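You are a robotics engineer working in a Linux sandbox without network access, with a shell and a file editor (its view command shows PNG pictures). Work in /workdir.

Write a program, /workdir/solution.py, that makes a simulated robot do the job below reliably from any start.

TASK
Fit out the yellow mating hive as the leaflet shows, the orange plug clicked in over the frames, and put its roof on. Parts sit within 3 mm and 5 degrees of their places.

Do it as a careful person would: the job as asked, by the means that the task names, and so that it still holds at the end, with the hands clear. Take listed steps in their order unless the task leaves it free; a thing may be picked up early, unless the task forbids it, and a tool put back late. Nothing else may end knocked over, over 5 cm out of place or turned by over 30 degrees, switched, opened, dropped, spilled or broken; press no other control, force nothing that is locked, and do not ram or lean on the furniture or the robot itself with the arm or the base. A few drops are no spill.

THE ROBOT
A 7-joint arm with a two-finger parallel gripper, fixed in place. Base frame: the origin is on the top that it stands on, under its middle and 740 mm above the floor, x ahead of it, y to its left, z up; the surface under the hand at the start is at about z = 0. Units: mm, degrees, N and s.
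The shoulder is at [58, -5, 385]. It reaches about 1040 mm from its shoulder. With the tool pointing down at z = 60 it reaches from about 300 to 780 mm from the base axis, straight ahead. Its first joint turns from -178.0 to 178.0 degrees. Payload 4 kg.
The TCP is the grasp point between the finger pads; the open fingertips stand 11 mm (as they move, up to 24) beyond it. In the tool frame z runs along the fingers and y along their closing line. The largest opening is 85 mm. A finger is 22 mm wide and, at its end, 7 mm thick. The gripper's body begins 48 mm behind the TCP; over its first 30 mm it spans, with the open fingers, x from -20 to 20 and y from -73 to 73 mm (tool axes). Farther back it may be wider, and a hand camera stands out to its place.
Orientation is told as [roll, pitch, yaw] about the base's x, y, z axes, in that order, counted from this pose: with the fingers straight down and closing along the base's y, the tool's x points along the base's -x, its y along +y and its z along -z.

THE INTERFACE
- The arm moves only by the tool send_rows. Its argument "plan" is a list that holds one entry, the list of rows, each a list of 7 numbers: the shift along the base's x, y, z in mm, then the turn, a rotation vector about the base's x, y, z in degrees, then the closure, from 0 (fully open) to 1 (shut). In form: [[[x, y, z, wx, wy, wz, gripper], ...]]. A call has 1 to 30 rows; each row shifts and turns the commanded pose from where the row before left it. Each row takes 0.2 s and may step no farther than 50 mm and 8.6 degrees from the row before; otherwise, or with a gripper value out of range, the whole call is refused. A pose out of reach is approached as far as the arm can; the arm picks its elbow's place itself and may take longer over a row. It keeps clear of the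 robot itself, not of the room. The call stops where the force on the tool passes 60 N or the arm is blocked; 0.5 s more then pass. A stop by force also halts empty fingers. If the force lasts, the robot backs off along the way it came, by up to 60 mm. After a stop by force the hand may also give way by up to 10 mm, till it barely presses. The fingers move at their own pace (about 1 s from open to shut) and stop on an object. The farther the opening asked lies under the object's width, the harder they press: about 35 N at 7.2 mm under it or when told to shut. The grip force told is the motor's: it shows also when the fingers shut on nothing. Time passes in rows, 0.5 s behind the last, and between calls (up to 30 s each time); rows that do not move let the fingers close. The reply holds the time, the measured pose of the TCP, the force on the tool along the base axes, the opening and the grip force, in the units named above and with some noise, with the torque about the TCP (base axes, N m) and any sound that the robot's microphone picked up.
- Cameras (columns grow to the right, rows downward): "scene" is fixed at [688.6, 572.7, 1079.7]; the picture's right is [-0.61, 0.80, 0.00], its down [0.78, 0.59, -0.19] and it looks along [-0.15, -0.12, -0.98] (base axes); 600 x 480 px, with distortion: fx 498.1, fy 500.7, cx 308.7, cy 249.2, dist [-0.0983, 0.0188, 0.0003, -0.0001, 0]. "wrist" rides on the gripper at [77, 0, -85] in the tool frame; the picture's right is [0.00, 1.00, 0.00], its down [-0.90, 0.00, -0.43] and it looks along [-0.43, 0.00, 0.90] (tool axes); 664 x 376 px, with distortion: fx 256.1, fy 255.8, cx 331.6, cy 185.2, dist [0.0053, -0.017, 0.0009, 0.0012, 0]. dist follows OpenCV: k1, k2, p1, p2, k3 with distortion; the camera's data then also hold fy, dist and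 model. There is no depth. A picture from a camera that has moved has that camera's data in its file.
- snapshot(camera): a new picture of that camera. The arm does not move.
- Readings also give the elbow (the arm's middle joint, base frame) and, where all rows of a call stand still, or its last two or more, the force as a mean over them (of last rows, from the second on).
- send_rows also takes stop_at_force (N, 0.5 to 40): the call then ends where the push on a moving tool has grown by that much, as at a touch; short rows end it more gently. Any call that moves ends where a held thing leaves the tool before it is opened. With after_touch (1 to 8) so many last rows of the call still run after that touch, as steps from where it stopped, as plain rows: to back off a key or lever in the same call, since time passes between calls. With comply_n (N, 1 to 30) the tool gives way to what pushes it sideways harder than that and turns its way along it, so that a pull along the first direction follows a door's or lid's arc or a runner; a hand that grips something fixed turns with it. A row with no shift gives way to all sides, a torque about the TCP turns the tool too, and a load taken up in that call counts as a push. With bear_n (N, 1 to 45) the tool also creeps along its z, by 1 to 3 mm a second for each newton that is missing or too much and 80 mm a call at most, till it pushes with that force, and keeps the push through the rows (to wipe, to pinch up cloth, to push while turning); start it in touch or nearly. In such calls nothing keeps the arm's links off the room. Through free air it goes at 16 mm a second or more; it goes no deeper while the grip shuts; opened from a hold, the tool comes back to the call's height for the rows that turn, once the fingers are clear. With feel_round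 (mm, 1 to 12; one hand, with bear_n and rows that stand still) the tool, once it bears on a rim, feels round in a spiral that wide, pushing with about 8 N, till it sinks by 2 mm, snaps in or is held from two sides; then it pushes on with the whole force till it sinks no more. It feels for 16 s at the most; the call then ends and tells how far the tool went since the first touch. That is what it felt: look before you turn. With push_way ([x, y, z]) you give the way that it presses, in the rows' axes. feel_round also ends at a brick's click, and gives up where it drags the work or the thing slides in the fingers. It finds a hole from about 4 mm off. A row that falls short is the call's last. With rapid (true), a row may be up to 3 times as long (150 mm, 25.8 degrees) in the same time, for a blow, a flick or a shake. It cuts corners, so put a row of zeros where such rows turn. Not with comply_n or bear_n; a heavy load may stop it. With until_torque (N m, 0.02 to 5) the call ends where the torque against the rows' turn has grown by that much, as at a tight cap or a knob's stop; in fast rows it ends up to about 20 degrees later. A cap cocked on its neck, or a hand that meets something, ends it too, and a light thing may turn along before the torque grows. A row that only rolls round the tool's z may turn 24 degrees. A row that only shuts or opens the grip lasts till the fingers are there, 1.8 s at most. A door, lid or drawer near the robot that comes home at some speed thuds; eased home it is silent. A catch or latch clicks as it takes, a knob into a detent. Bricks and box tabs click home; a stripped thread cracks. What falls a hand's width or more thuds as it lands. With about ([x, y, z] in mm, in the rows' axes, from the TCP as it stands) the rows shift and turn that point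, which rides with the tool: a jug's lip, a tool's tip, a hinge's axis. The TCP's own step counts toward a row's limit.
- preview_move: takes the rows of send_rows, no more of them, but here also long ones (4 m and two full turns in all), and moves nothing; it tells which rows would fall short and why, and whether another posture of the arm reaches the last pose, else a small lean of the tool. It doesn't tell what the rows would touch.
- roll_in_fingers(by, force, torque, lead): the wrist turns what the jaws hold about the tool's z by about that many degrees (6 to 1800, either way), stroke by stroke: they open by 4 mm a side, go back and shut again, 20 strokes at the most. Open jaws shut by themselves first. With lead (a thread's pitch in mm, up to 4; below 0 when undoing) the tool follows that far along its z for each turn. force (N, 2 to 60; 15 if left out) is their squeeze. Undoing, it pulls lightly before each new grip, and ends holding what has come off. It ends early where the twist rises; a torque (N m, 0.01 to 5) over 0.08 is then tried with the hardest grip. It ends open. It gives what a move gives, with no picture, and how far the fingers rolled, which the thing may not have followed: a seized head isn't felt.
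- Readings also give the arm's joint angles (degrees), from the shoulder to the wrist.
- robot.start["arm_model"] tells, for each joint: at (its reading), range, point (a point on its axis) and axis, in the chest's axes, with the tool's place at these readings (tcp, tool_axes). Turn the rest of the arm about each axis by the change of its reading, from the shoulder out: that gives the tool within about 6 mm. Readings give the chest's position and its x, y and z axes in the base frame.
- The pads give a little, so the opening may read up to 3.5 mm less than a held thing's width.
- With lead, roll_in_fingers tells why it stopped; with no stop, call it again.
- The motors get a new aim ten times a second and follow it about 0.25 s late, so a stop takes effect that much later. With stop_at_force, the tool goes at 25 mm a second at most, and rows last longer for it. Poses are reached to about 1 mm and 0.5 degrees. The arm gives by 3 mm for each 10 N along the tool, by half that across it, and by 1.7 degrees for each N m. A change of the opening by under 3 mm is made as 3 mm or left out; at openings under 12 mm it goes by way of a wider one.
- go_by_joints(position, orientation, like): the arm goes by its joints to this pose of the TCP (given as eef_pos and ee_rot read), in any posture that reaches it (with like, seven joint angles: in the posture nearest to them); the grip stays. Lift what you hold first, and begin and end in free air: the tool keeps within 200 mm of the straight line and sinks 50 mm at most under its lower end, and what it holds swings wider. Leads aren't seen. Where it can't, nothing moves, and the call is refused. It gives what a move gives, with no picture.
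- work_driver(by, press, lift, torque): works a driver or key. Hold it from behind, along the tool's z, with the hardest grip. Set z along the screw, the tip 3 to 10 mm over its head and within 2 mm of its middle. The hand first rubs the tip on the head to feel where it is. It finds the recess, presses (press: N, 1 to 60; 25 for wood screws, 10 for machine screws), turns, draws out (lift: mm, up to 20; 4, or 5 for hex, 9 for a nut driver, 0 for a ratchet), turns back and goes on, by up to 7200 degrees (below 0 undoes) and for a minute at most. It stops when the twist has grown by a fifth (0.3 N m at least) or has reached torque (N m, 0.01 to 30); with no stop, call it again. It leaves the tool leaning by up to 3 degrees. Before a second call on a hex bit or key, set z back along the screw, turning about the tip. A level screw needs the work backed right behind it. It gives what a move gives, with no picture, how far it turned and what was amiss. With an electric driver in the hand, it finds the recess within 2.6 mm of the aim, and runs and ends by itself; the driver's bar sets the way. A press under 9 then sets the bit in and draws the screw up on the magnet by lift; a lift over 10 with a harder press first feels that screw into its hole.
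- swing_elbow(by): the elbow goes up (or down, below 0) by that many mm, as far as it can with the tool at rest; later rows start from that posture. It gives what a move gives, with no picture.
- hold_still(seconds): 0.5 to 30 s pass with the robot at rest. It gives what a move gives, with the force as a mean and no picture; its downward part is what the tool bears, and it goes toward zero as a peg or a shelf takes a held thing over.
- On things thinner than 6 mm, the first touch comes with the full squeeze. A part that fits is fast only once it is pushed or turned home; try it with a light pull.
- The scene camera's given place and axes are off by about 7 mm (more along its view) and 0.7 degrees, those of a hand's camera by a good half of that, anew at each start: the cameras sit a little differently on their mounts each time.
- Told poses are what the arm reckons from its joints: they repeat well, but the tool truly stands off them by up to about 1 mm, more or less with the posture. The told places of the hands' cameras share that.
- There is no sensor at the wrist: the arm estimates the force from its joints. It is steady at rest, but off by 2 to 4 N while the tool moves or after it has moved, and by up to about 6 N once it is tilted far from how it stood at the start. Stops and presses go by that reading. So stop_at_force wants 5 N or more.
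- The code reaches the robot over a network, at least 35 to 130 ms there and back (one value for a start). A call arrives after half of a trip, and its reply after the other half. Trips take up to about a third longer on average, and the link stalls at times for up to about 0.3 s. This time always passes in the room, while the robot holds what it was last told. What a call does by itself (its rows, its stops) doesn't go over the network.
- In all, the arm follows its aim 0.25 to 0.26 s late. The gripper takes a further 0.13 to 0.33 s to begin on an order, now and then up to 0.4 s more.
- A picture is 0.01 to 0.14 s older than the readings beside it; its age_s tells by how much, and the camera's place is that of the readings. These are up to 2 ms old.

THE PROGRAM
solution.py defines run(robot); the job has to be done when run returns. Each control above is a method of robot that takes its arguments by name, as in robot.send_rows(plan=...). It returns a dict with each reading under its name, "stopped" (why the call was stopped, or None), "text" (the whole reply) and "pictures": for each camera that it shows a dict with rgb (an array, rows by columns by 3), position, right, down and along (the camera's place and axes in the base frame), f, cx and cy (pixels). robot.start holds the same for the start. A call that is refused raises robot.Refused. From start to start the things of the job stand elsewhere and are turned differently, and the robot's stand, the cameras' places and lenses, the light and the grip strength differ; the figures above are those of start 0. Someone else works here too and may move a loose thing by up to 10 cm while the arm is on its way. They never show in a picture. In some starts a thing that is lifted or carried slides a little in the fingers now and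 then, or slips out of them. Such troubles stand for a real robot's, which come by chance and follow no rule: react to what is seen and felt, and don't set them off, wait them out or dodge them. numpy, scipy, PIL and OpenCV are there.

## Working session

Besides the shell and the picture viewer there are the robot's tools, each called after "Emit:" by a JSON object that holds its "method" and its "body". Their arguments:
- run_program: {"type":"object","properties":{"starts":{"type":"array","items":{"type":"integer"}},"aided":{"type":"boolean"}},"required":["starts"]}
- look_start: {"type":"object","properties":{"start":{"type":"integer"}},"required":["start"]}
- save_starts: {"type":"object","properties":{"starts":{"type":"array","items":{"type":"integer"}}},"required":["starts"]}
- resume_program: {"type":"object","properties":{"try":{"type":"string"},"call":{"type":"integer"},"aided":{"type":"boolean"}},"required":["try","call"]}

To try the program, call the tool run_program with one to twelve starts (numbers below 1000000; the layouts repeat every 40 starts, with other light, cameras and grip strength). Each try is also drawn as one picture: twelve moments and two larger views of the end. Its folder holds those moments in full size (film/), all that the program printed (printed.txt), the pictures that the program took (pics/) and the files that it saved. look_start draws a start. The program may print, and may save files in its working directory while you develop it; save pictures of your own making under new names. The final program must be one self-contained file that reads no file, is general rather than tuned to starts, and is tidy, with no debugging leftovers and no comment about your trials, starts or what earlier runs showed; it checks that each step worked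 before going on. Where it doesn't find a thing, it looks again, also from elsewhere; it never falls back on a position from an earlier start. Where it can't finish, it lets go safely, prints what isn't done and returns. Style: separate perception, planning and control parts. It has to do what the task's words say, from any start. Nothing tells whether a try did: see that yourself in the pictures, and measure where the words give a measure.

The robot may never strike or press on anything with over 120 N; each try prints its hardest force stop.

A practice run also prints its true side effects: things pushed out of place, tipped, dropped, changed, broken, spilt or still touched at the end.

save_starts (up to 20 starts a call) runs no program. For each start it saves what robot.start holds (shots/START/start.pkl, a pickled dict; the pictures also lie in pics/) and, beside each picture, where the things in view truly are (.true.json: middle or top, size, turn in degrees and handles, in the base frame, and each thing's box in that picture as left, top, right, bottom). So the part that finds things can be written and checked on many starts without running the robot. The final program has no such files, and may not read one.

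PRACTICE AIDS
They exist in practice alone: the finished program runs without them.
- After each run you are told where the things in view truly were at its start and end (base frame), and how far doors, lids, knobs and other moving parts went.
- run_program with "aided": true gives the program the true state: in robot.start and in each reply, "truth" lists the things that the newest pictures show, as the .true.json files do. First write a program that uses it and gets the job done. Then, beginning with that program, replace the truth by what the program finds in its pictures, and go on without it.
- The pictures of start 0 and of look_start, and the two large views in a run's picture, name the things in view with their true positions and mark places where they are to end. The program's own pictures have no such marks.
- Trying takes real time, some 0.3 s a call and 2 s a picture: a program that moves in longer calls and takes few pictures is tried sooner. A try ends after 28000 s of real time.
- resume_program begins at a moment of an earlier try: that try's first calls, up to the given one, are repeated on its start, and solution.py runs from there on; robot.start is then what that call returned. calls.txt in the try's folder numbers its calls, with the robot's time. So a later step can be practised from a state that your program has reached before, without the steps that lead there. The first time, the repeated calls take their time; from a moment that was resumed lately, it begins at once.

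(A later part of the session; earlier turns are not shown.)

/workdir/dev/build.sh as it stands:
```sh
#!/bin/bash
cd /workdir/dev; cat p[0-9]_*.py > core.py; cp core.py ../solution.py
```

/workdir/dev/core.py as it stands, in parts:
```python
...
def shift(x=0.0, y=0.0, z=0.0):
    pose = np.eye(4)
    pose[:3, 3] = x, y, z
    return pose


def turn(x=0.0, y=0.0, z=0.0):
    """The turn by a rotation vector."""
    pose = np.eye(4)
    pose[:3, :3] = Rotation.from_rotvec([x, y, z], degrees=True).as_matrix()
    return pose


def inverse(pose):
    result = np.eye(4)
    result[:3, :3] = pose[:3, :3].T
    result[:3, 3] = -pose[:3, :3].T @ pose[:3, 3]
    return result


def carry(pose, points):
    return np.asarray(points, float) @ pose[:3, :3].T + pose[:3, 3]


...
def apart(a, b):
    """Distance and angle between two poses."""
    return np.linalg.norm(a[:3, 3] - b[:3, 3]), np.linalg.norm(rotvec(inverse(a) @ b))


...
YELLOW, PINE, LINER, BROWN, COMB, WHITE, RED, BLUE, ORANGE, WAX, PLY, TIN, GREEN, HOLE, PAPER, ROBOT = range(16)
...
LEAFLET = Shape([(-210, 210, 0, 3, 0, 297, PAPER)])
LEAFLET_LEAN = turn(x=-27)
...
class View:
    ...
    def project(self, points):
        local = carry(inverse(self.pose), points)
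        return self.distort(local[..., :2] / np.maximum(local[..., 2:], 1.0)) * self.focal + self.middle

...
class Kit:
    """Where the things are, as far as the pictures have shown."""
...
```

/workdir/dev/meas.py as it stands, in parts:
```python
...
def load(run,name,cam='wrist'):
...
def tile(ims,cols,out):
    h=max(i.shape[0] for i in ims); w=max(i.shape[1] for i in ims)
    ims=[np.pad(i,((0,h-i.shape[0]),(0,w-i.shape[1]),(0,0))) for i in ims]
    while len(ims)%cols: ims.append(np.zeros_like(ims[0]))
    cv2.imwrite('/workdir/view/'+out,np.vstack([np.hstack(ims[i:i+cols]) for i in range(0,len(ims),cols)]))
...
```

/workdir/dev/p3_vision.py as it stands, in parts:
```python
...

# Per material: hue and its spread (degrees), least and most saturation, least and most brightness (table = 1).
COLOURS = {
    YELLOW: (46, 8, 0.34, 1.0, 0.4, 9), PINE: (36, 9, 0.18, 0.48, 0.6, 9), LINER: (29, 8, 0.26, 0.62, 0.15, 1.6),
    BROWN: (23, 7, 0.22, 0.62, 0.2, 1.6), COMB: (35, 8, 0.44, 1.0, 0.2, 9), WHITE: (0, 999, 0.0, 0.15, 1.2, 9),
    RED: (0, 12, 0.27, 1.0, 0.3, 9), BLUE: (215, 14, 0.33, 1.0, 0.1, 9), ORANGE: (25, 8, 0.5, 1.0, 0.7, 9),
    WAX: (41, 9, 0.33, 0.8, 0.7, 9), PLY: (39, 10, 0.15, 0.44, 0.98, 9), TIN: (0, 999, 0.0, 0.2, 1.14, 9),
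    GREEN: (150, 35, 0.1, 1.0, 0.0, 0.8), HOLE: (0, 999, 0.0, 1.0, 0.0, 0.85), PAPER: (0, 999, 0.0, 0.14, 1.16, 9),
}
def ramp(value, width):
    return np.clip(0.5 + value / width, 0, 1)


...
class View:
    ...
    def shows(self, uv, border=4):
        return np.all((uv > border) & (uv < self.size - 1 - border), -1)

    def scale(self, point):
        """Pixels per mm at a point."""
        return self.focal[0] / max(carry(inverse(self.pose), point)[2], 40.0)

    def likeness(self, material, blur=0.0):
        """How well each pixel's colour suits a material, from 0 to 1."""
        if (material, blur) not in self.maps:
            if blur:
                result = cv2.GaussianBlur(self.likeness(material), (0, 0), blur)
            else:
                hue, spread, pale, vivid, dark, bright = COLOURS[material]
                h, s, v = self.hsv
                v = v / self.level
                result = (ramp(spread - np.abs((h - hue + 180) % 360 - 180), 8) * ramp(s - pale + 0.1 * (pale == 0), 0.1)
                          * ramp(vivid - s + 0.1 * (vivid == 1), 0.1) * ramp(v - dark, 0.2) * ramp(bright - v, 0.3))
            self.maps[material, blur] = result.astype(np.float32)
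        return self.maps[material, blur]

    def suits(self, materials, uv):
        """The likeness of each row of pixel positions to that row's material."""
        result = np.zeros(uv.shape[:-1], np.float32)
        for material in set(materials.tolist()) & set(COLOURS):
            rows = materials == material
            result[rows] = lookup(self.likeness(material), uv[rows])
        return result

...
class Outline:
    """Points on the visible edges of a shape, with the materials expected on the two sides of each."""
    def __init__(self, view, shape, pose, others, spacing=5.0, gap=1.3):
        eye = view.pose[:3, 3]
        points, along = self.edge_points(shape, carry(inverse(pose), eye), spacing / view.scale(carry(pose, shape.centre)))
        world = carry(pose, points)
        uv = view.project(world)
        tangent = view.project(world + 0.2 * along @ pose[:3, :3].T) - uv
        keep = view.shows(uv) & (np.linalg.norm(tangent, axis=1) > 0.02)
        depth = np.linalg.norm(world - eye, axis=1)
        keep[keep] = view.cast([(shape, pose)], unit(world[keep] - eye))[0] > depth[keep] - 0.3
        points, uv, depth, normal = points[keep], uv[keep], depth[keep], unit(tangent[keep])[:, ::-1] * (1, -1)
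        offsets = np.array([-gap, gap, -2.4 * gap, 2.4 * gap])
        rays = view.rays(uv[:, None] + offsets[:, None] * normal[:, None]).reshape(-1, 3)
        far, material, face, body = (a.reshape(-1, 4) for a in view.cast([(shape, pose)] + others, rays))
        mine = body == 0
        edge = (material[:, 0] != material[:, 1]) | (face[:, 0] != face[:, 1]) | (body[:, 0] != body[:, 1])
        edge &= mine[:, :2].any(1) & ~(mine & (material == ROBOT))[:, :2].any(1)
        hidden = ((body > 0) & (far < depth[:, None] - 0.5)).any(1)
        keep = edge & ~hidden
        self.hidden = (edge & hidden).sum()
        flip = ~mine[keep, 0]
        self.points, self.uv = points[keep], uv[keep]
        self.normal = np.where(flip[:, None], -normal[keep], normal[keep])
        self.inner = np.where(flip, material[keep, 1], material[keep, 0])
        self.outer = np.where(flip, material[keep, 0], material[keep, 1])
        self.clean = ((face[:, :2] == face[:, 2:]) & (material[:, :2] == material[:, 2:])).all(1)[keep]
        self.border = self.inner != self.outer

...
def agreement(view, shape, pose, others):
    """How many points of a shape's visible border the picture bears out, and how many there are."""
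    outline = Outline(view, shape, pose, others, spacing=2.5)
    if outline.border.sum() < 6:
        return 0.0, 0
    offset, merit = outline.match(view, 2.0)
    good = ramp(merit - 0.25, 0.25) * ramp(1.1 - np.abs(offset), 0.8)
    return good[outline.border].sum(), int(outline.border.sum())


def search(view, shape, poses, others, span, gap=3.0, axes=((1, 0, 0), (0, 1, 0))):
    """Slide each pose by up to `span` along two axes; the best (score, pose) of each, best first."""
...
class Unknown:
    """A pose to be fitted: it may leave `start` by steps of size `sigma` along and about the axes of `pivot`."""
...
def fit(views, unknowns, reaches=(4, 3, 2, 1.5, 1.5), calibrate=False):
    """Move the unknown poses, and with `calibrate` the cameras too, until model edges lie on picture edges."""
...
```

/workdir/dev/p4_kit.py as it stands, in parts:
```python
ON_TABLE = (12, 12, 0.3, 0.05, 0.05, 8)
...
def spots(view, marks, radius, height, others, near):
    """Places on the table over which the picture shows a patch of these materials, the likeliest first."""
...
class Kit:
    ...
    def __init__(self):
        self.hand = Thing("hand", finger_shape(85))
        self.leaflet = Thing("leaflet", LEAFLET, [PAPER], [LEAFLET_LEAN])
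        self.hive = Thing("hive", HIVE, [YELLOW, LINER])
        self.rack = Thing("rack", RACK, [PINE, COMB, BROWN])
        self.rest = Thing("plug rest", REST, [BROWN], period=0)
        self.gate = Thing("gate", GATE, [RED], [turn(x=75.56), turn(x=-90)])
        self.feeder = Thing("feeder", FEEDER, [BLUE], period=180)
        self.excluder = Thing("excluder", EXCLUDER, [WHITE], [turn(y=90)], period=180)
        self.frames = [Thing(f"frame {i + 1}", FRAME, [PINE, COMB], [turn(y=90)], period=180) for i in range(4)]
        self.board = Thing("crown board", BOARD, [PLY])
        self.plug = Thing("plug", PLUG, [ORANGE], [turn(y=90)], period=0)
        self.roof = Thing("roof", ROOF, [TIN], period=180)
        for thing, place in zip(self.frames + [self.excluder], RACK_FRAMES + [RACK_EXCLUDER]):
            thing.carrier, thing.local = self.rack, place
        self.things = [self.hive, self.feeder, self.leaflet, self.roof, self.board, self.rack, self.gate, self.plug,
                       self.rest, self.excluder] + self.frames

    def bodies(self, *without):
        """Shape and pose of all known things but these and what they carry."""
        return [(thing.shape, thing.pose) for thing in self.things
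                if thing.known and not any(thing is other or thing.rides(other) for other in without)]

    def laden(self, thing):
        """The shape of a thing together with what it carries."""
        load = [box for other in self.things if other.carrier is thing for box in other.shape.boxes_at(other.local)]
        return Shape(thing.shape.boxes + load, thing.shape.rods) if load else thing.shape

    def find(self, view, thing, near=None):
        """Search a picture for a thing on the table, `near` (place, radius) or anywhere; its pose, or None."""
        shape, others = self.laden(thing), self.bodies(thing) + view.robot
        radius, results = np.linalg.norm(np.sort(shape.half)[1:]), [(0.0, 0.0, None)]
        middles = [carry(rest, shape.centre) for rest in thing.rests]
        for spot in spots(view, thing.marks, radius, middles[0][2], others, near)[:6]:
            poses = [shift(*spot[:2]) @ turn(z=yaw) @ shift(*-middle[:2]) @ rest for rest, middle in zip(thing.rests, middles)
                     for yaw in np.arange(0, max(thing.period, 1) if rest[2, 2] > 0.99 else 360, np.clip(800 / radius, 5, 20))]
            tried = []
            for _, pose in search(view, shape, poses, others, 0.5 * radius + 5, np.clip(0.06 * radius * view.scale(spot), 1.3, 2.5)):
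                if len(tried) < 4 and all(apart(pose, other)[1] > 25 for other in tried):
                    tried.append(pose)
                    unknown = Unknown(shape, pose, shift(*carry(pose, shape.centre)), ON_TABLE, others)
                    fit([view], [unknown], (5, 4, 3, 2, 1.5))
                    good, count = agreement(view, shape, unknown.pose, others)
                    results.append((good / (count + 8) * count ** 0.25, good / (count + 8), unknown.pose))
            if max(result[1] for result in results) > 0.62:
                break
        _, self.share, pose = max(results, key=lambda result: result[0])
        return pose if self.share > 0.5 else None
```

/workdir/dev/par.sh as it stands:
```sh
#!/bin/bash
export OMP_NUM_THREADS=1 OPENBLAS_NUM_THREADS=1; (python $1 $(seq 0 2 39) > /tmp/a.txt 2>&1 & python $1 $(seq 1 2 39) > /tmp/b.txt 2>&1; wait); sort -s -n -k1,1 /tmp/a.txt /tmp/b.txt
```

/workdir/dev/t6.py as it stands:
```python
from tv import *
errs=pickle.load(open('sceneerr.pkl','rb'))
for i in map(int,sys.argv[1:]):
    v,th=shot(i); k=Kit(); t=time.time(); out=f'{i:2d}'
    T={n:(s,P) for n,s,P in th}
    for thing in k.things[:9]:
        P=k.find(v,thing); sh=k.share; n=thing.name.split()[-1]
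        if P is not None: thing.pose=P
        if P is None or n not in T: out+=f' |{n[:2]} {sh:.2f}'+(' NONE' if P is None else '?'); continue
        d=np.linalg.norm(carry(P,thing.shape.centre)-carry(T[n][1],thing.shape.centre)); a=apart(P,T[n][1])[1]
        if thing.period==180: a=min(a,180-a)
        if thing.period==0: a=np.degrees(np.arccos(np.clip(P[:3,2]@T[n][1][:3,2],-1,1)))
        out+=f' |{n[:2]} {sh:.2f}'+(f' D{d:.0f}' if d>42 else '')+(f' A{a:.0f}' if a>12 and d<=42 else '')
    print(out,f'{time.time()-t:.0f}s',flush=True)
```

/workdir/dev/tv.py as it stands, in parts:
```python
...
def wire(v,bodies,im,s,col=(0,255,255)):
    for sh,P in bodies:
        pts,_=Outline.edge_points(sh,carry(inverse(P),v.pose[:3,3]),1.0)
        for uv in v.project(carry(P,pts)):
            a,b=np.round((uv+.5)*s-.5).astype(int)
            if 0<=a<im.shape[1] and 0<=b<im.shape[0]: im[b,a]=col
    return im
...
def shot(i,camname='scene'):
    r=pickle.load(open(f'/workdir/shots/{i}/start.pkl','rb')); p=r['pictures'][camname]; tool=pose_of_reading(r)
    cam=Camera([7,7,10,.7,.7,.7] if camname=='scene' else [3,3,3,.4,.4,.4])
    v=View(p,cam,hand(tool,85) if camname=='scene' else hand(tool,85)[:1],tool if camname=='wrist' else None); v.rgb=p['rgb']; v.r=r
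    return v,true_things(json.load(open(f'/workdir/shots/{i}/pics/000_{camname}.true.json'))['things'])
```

View /workdir/view/a.png

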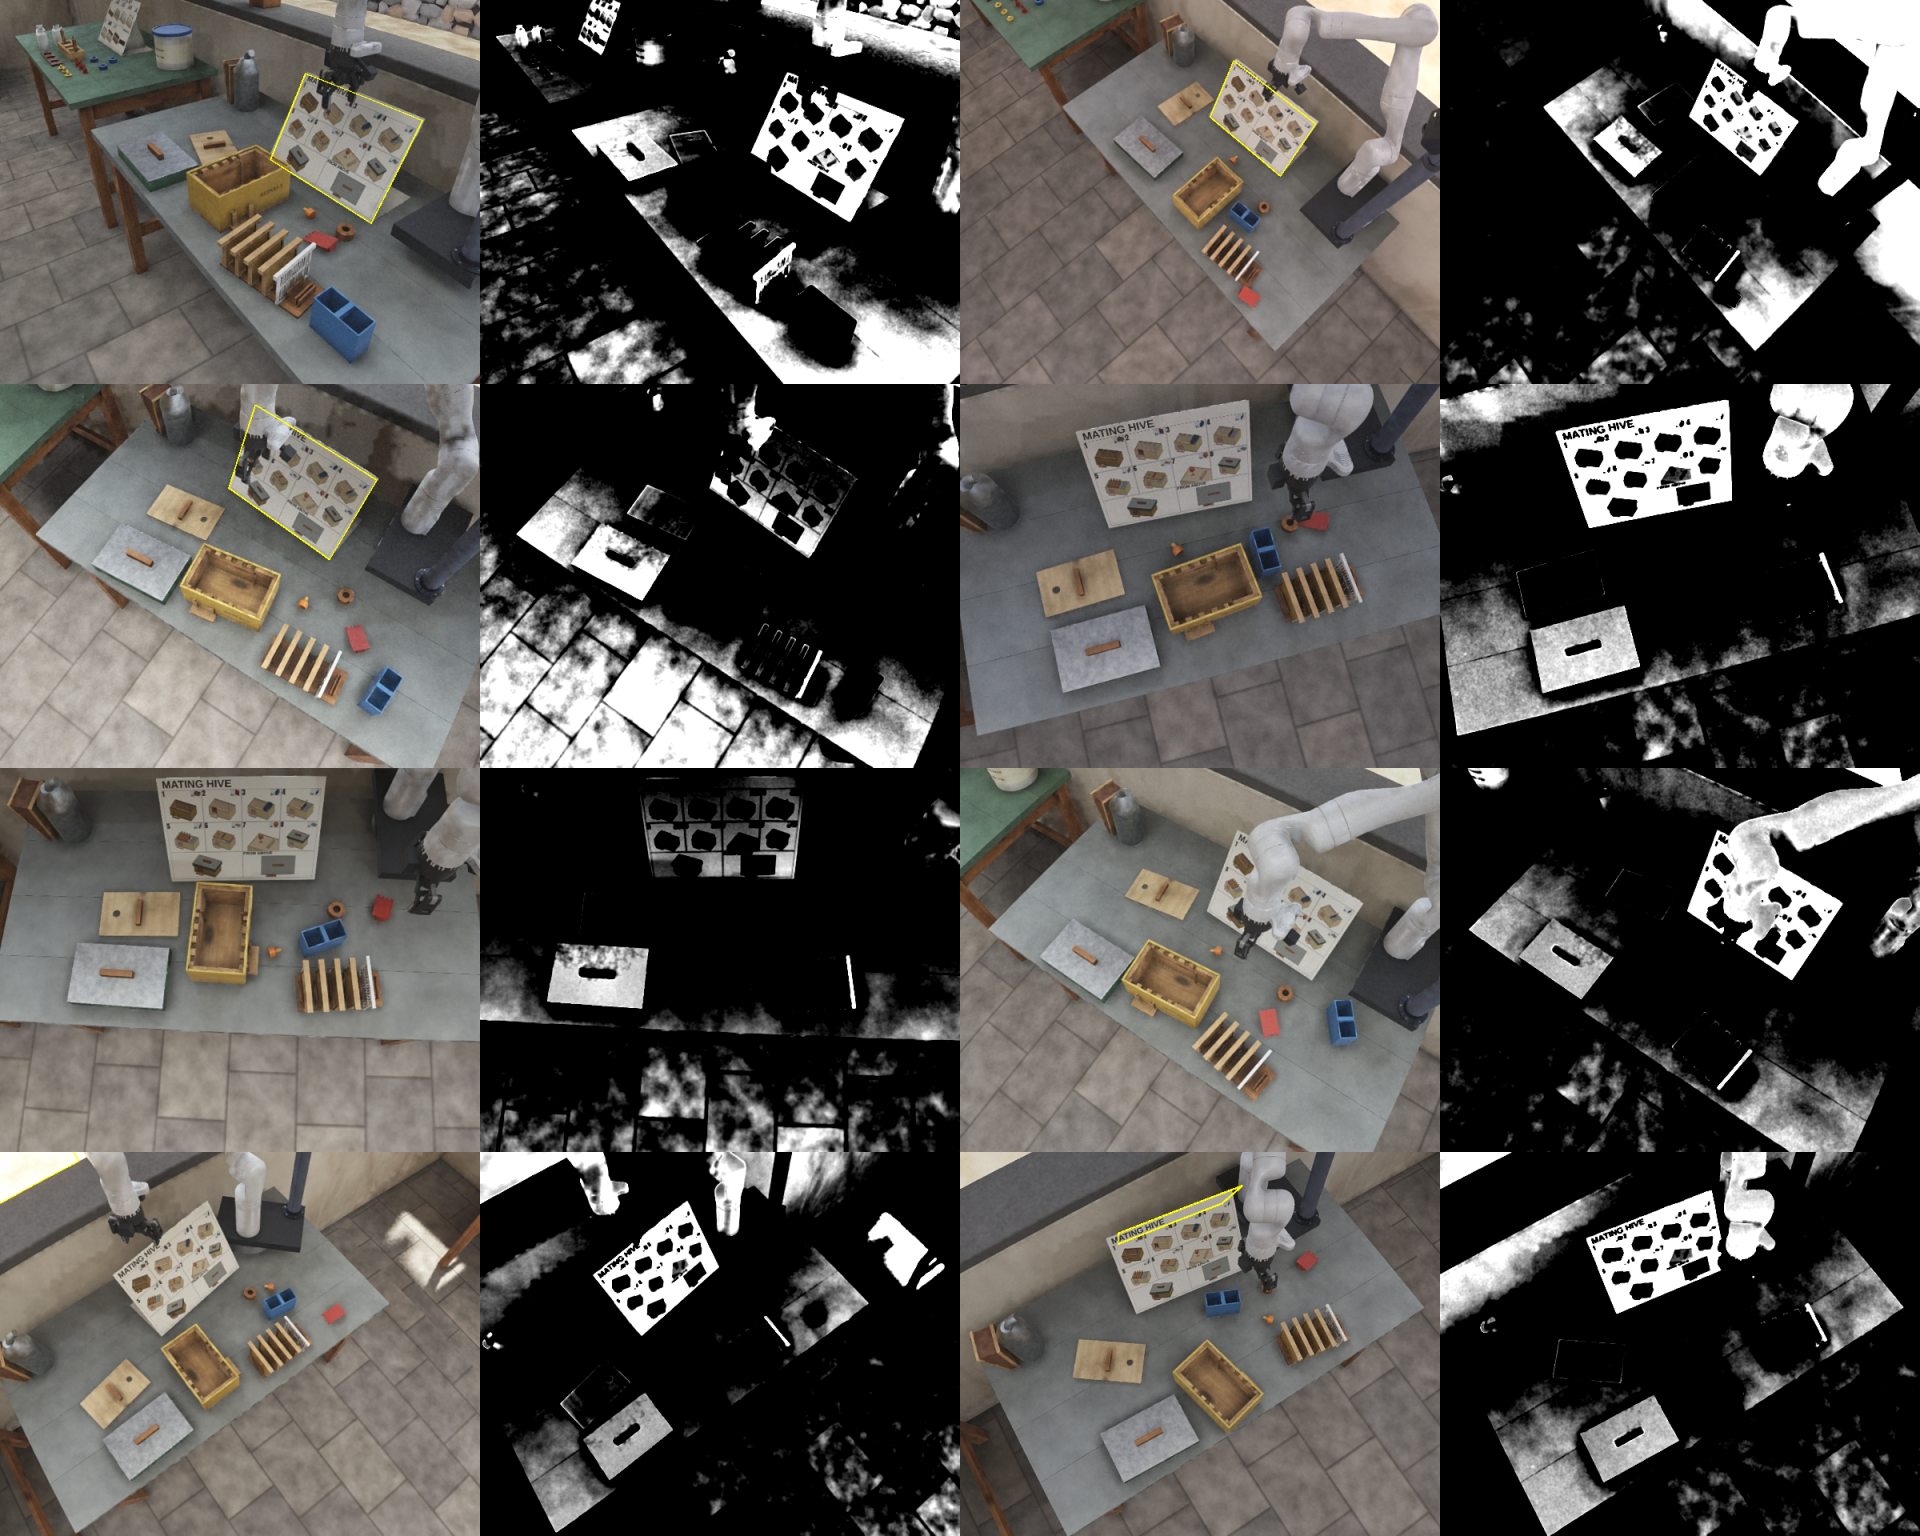

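```bash
cd /workdir/dev; python - <<'E'
s=open('p3_vision.py').read()
s=s.replace("WHITE: (0, 999, 0.0, 0.15, 1.2, 9)","WHITE: (0, 999, 0.0, 0.16, 1.1, 9)").replace("TIN: (0, 999, 0.0, 0.2, 1.14, 9)","TIN: (0, 999, 0.0, 0.2, 1.04, 9)").replace("PAPER: (0, 999, 0.0, 0.14, 1.16, 9)","PAPER: (0, 999, 0.0, 0.15, 1.1, 9)")
s=s.replace("# Per material: hue and its spread (degrees), least and most saturation, least and most brightness (table = 1).","# Per material: hue and its spread (degrees), least and most saturation, least and most brightness.\n# Brightness counts from the table's for coloured materials, and from that of the surroundings for grey ones.")
a=s.index("    def likeness"); b=s.index("    def suits")
s=s[:a]+'''    def likeness(self, material):
        """How well each pixel's colour suits a material, from 0 to 1."""
        if material not in self.maps:
            hue, spread, pale, vivid, dark, bright = COLOURS[material]
            h, s, v = self.hsv
            v = v / (cv2.blur(cv2.blur(v, (71, 71)), (71, 71)) + 1e-3 if material in (WHITE, TIN, PAPER) else self.level)
            likeness = (ramp(spread - np.abs((h - hue + 180) % 360 - 180), 8) * ramp(s - pale + 0.1 * (pale == 0), 0.1)
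                        * ramp(vivid - s + 0.1 * (vivid == 1), 0.1) * ramp(v - dark, 0.2) * ramp(bright - v, 0.3))
            self.maps[material] = likeness.astype(np.float32)
        return self.maps[material]

'''+s[b:]
s=s.replace('''        keep = view.shows(uv) & (np.linalg.norm(tangent, axis=1) > 0.02)
''','''        keep = view.shows(uv) & (np.linalg.norm(tangent, axis=1) > 0.02)
        self.framed = view.shows(uv).mean()
''')
s=s.replace('''    """How many points of a shape's visible border the picture bears out, and how many there are."""
    outline = Outline(view, shape, pose, others, spacing=2.5)
    if outline.border.sum() < 6:
        return 0.0, 0
''','''    """The share of a shape's border that the picture bears out, and how many points of that border show."""
    outline = Outline(view, shape, pose, others, spacing=2.5)
    count = int(outline.border.sum())
    if count < 6:
        return 0.0, 0
''').replace("    return good[outline.border].sum(), int(outline.border.sum())","    return good[outline.border].sum() / (count + 6) * min(1.0, 0.5 + outline.framed), count")
open('p3_vision.py','w').write(s)
s=open('p4_kit.py').read()
a=s.index("    def find(")
s=s[:a]+'''    def find(self, view, thing, near=None):
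        """Search a picture for a thing on the table, `near` (place, radius) or anywhere; its pose, or None."""
        shape, others = self.laden(thing), self.bodies(thing) + view.robot
        marked = np.isin(shape.material, thing.marks)
        low, high = shape.low[marked].min(0), shape.high[marked].max(0)
        radius, results = np.linalg.norm(np.sort(high - low)[1:]) / 2, [(0.0, 0.0, None)]
        middles = [carry(rest, (low + high) / 2) for rest in thing.rests]
        for spot in spots(view, thing.marks, radius, middles[0][2], others, near)[:8]:
            poses = [shift(*spot[:2]) @ turn(z=yaw) @ shift(*-middle[:2]) @ rest
                     for rest, middle in zip(thing.rests, middles)
                     for yaw in np.arange(0, max(thing.period, 1) if rest[2, 2] > 0.99 else 360, np.clip(800 / shape.radius, 4, 20))]
            gap, tried = np.clip(0.06 * shape.radius * view.scale(spot), 1.3, 2.5), []
            for _, pose in search(view, shape, poses, others, 0.5 * radius + 5, gap):
                if len(tried) < 4 and all(apart(pose, other)[1] > 25 for other in tried):
                    tried.append(pose)
                    unknown = Unknown(shape, pose, shift(*carry(pose, shape.centre)), ON_TABLE, others)
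                    fit([view], [unknown], (5, 4, 3, 2, 1.5))
                    share, count = agreement(view, shape, unknown.pose, others)
                    results.append((share * count ** 0.25, share, unknown.pose))
            if max(result[1] for result in results) > 0.65:
                break
        _, self.share, pose = max(results, key=lambda result: result[0])
        return pose if self.share > 0.5 else None
'''
s=s.replace('ROOF, [TIN], period','ROOF, [BROWN], period').replace("self.leaflet, self.roof, self.board, self.rack,","self.board, self.rack, self.roof, self.leaflet,")
open('p4_kit.py','w').write(s)
E
./build.sh; ./par.sh t6.py | grep -E "NONE|D[0-9]|A[0-9]{2,}"
```

```text
 2 |hi 0.86 |fe 0.83 |bo 0.94 |ra 0.73 |ro 0.95 |le 0.56 |ga 0.93 |pl 0.69 A13 |re 0.90 12s
 4 |hi 0.89 |fe 0.92 |bo 0.97 |ra 0.81 |ro 0.89 |le 0.71 |ga 0.90 |pl 0.69 |re 0.27 NONE 7s
 5 |hi 0.78 |fe 0.80 |bo 0.93 |ra 0.86 |ro 0.89 |le 0.50 D157 |ga 0.79 |pl 0.74 |re 0.87 12s
 7 |hi 0.91 |fe 0.83 |bo 0.92 |ra 0.76 |ro 0.86 |le 0.68 D1049 |ga 0.85 |pl 0.51 |re 0.85? 8s
 9 |hi 0.70 |fe 0.76 |bo 0.87 |ra 0.75 |ro 0.31 NONE |le 0.84 |ga 0.75 D49 |pl 0.65 A13 |re 0.87 11s
13 |hi 0.93 |fe 0.86 |bo 0.95 |ra 0.86 |ro 0.94 |le 0.68 |ga 0.76 A180 |pl 0.68 |re 0.81? 7s
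18 |hi 0.80 |fe 0.85 |bo 0.96 |ra 0.73 |ro 0.87 |le 0.79 |ga 0.83 A179 |pl 0.60 |re 0.85 9s
22 |hi 0.93 |fe 0.81 |bo 0.96 |ra 0.69 |ro 0.81 |le 0.72 |ga 0.88 |pl 0.67 |re 0.27 NONE 11s
26 |hi 0.85 |fe 0.86 |bo 0.91 |ra 0.88 |ro 0.90 |le 0.72 |ga 0.88 A180 |pl 0.63 |re 0.87 12s
28 |hi 0.89 |fe 0.77 |bo 0.97 |ra 0.80 |ro 0.96 |le 0.66? |ga 0.00 NONE |pl 0.31 NONE |re 0.86 9s
30 |hi 0.82 |fe 0.84 |bo 0.88 |ra 0.73 |ro 0.85 |le 0.62 D53 |ga 0.81 |pl 0.60 |re 0.86 12s
31 |hi 0.75 |fe 0.78 |bo 0.77 |ra 0.73 |ro 0.33 NONE |le 0.74 |ga 0.82 |pl 0.65 |re 0.87 10s
32 |hi 0.79 |fe 0.84 |bo 0.86 |ra 0.93 |ro 0.29 NONE |le 0.80 |ga 0.88 |pl 0.64 |re 0.90? 11s
34 |hi 0.90 |fe 0.77 |bo 0.96 |ra 0.66 |ro 0.90 |le 0.68 |ga 0.91 |pl 0.00 NONE |re 0.07 NONE 9s
37 |hi 0.91 |fe 0.89 |bo 0.94 |ra 0.80 |ro 0.94 |le 0.84? |ga 0.86 A180 |pl 0.75 |re 0.85 9s
38 |hi 0.89 |fe 0.90 |bo 0.96 |ra 0.76 |ro 0.90 |le 0.76 |ga 0.87 |pl 0.65 |re 0.47 NONE 8s
39 |hi 0.84 |fe 0.82 |bo 0.92 |ra 0.77 |ro 0.74 |le 0.62 D592 |ga 0.92 |pl 0.67 |re 0.86 10s
```

```bash
cd /workdir/dev; cat > t7.py <<'E'
from tv import *
ims=[]
for i,mat in ((9,BROWN),(31,BROWN),(32,BROWN),(5,PAPER),(39,PAPER),(7,PAPER)):
    v,th=shot(i); k=Kit()
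    for thing in k.things[:6]:
        P=k.find(v,thing)
        if P is not None: thing.pose=P
    im=v.rgb[:,:,::-1].copy()
    if k.leaflet.known: im=wire(v,[(LEAFLET,k.leaflet.pose)],im,1)
    l=(v.likeness(mat)*255).astype(np.uint8); l=np.dstack([l]*3)
    sp=spots(v,[mat],46 if mat==BROWN else 257,51 if mat==BROWN else 133,k.bodies(k.leaflet),None)
    for j,u in enumerate(v.project(sp)[:12]): cv2.putText(l,str(j),tuple(int(a) for a in u),0,.5,(0,0,255),2)
    ims.append(cv2.resize(np.hstack([im,l]),None,fx=.8,fy=.8,interpolation=cv2.INTER_AREA))
meas.tile(ims,2,'a.png')
E
python t7.py
```

```text
(no output)
```

View /workdir/view/a.png

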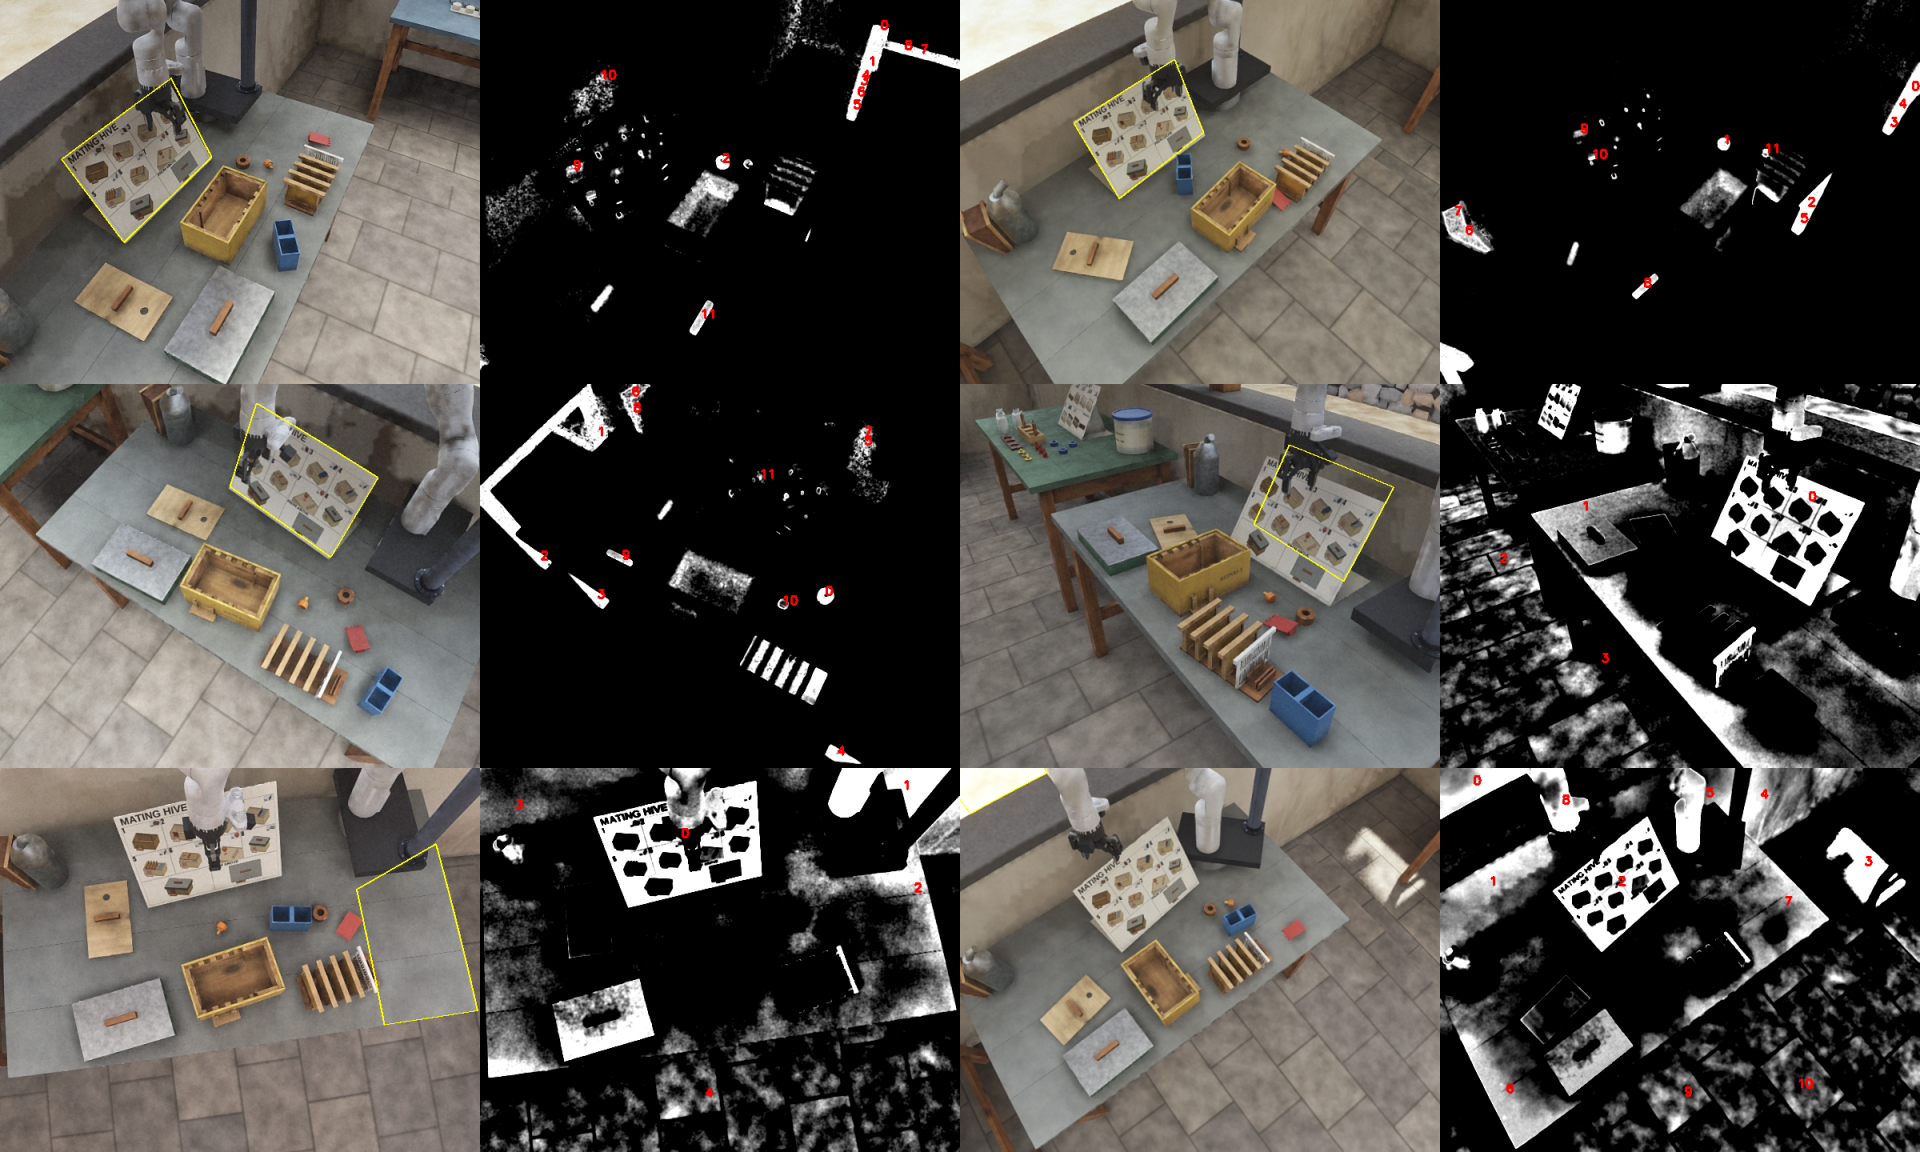

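```bash
cd /workdir/dev; cat > t8.py <<'E'
from tv import *
errs=pickle.load(open('sceneerr.pkl','rb'))
for i in (0,2,3,4,5,10,13,16,18,19,20,24,25,29):
    v,th=shot(i); v.camera.error=errs[i]
    P=[P for n,s,P in th if n=='leaflet'][0]
    u=Unknown(LEAFLET,P,P@inverse(LEAFLET_LEAN),[10,10,10,5,.1,2],[(s,Q) for n,s,Q in th if n!='leaflet'])
    fit([v],[u],(10,8,6,4,3,2)); print(i,u.error,agreement(v,LEAFLET,u.pose,u.others+v.robot))
E
python t8.py
```

```text
0 [ 0.65 -2.35  8.19 -4.37  0.03  0.28] (np.float64(0.9770202798325002), 336)
2 [-0.41 -3.9  10.4  -4.85 -0.03 -0.01] (np.float64(0.9715265573608696), 292)
3 [-0.69 -2.06  9.38 -4.06  0.05 -0.51] (np.float64(0.9801882383039343), 315)
4 [-0.17 -1.92  9.14 -3.97 -0.01 -0.34] (np.float64(0.9743572010996595), 333)
5 [ 3.87 -6.89 11.56 -2.94 -0.1  -1.24] (np.float64(0.9743791672796127), 251)
10 [-0.36 -2.27  8.   -4.28 -0.   -0.08] (np.float64(0.9743059797048819), 233)
13 [-0.04 -1.68  7.88 -4.3  -0.02 -0.15] (np.float64(0.9759036144578314), 243)
16 [ 0.6  -2.15  9.87 -4.32  0.01  0.22] (np.float64(0.9801442149390107), 313)
18 [-0.65 -1.09  7.17 -4.58  0.07 -0.65] (np.float64(0.9829616502073466), 351)
19 [-0.   -2.85  8.7  -4.34  0.02  0.18] (np.float64(0.9795221843003413), 287)
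20 [ 0.75 -2.01  7.18 -4.28 -0.01 -0.  ] (np.float64(0.9757117052191406), 260)
24 [ 0.66 -1.74  8.14 -4.39 -0.03  0.04] (np.float64(0.8427018320774495), 300)
25 [-1.2  -2.38  8.31 -4.3   0.01 -0.39] (np.float64(0.9730941704035875), 217)
29 [-0.43 -2.28  7.64 -4.24  0.02 -0.32] (np.float64(0.9735149645140606), 328)
```

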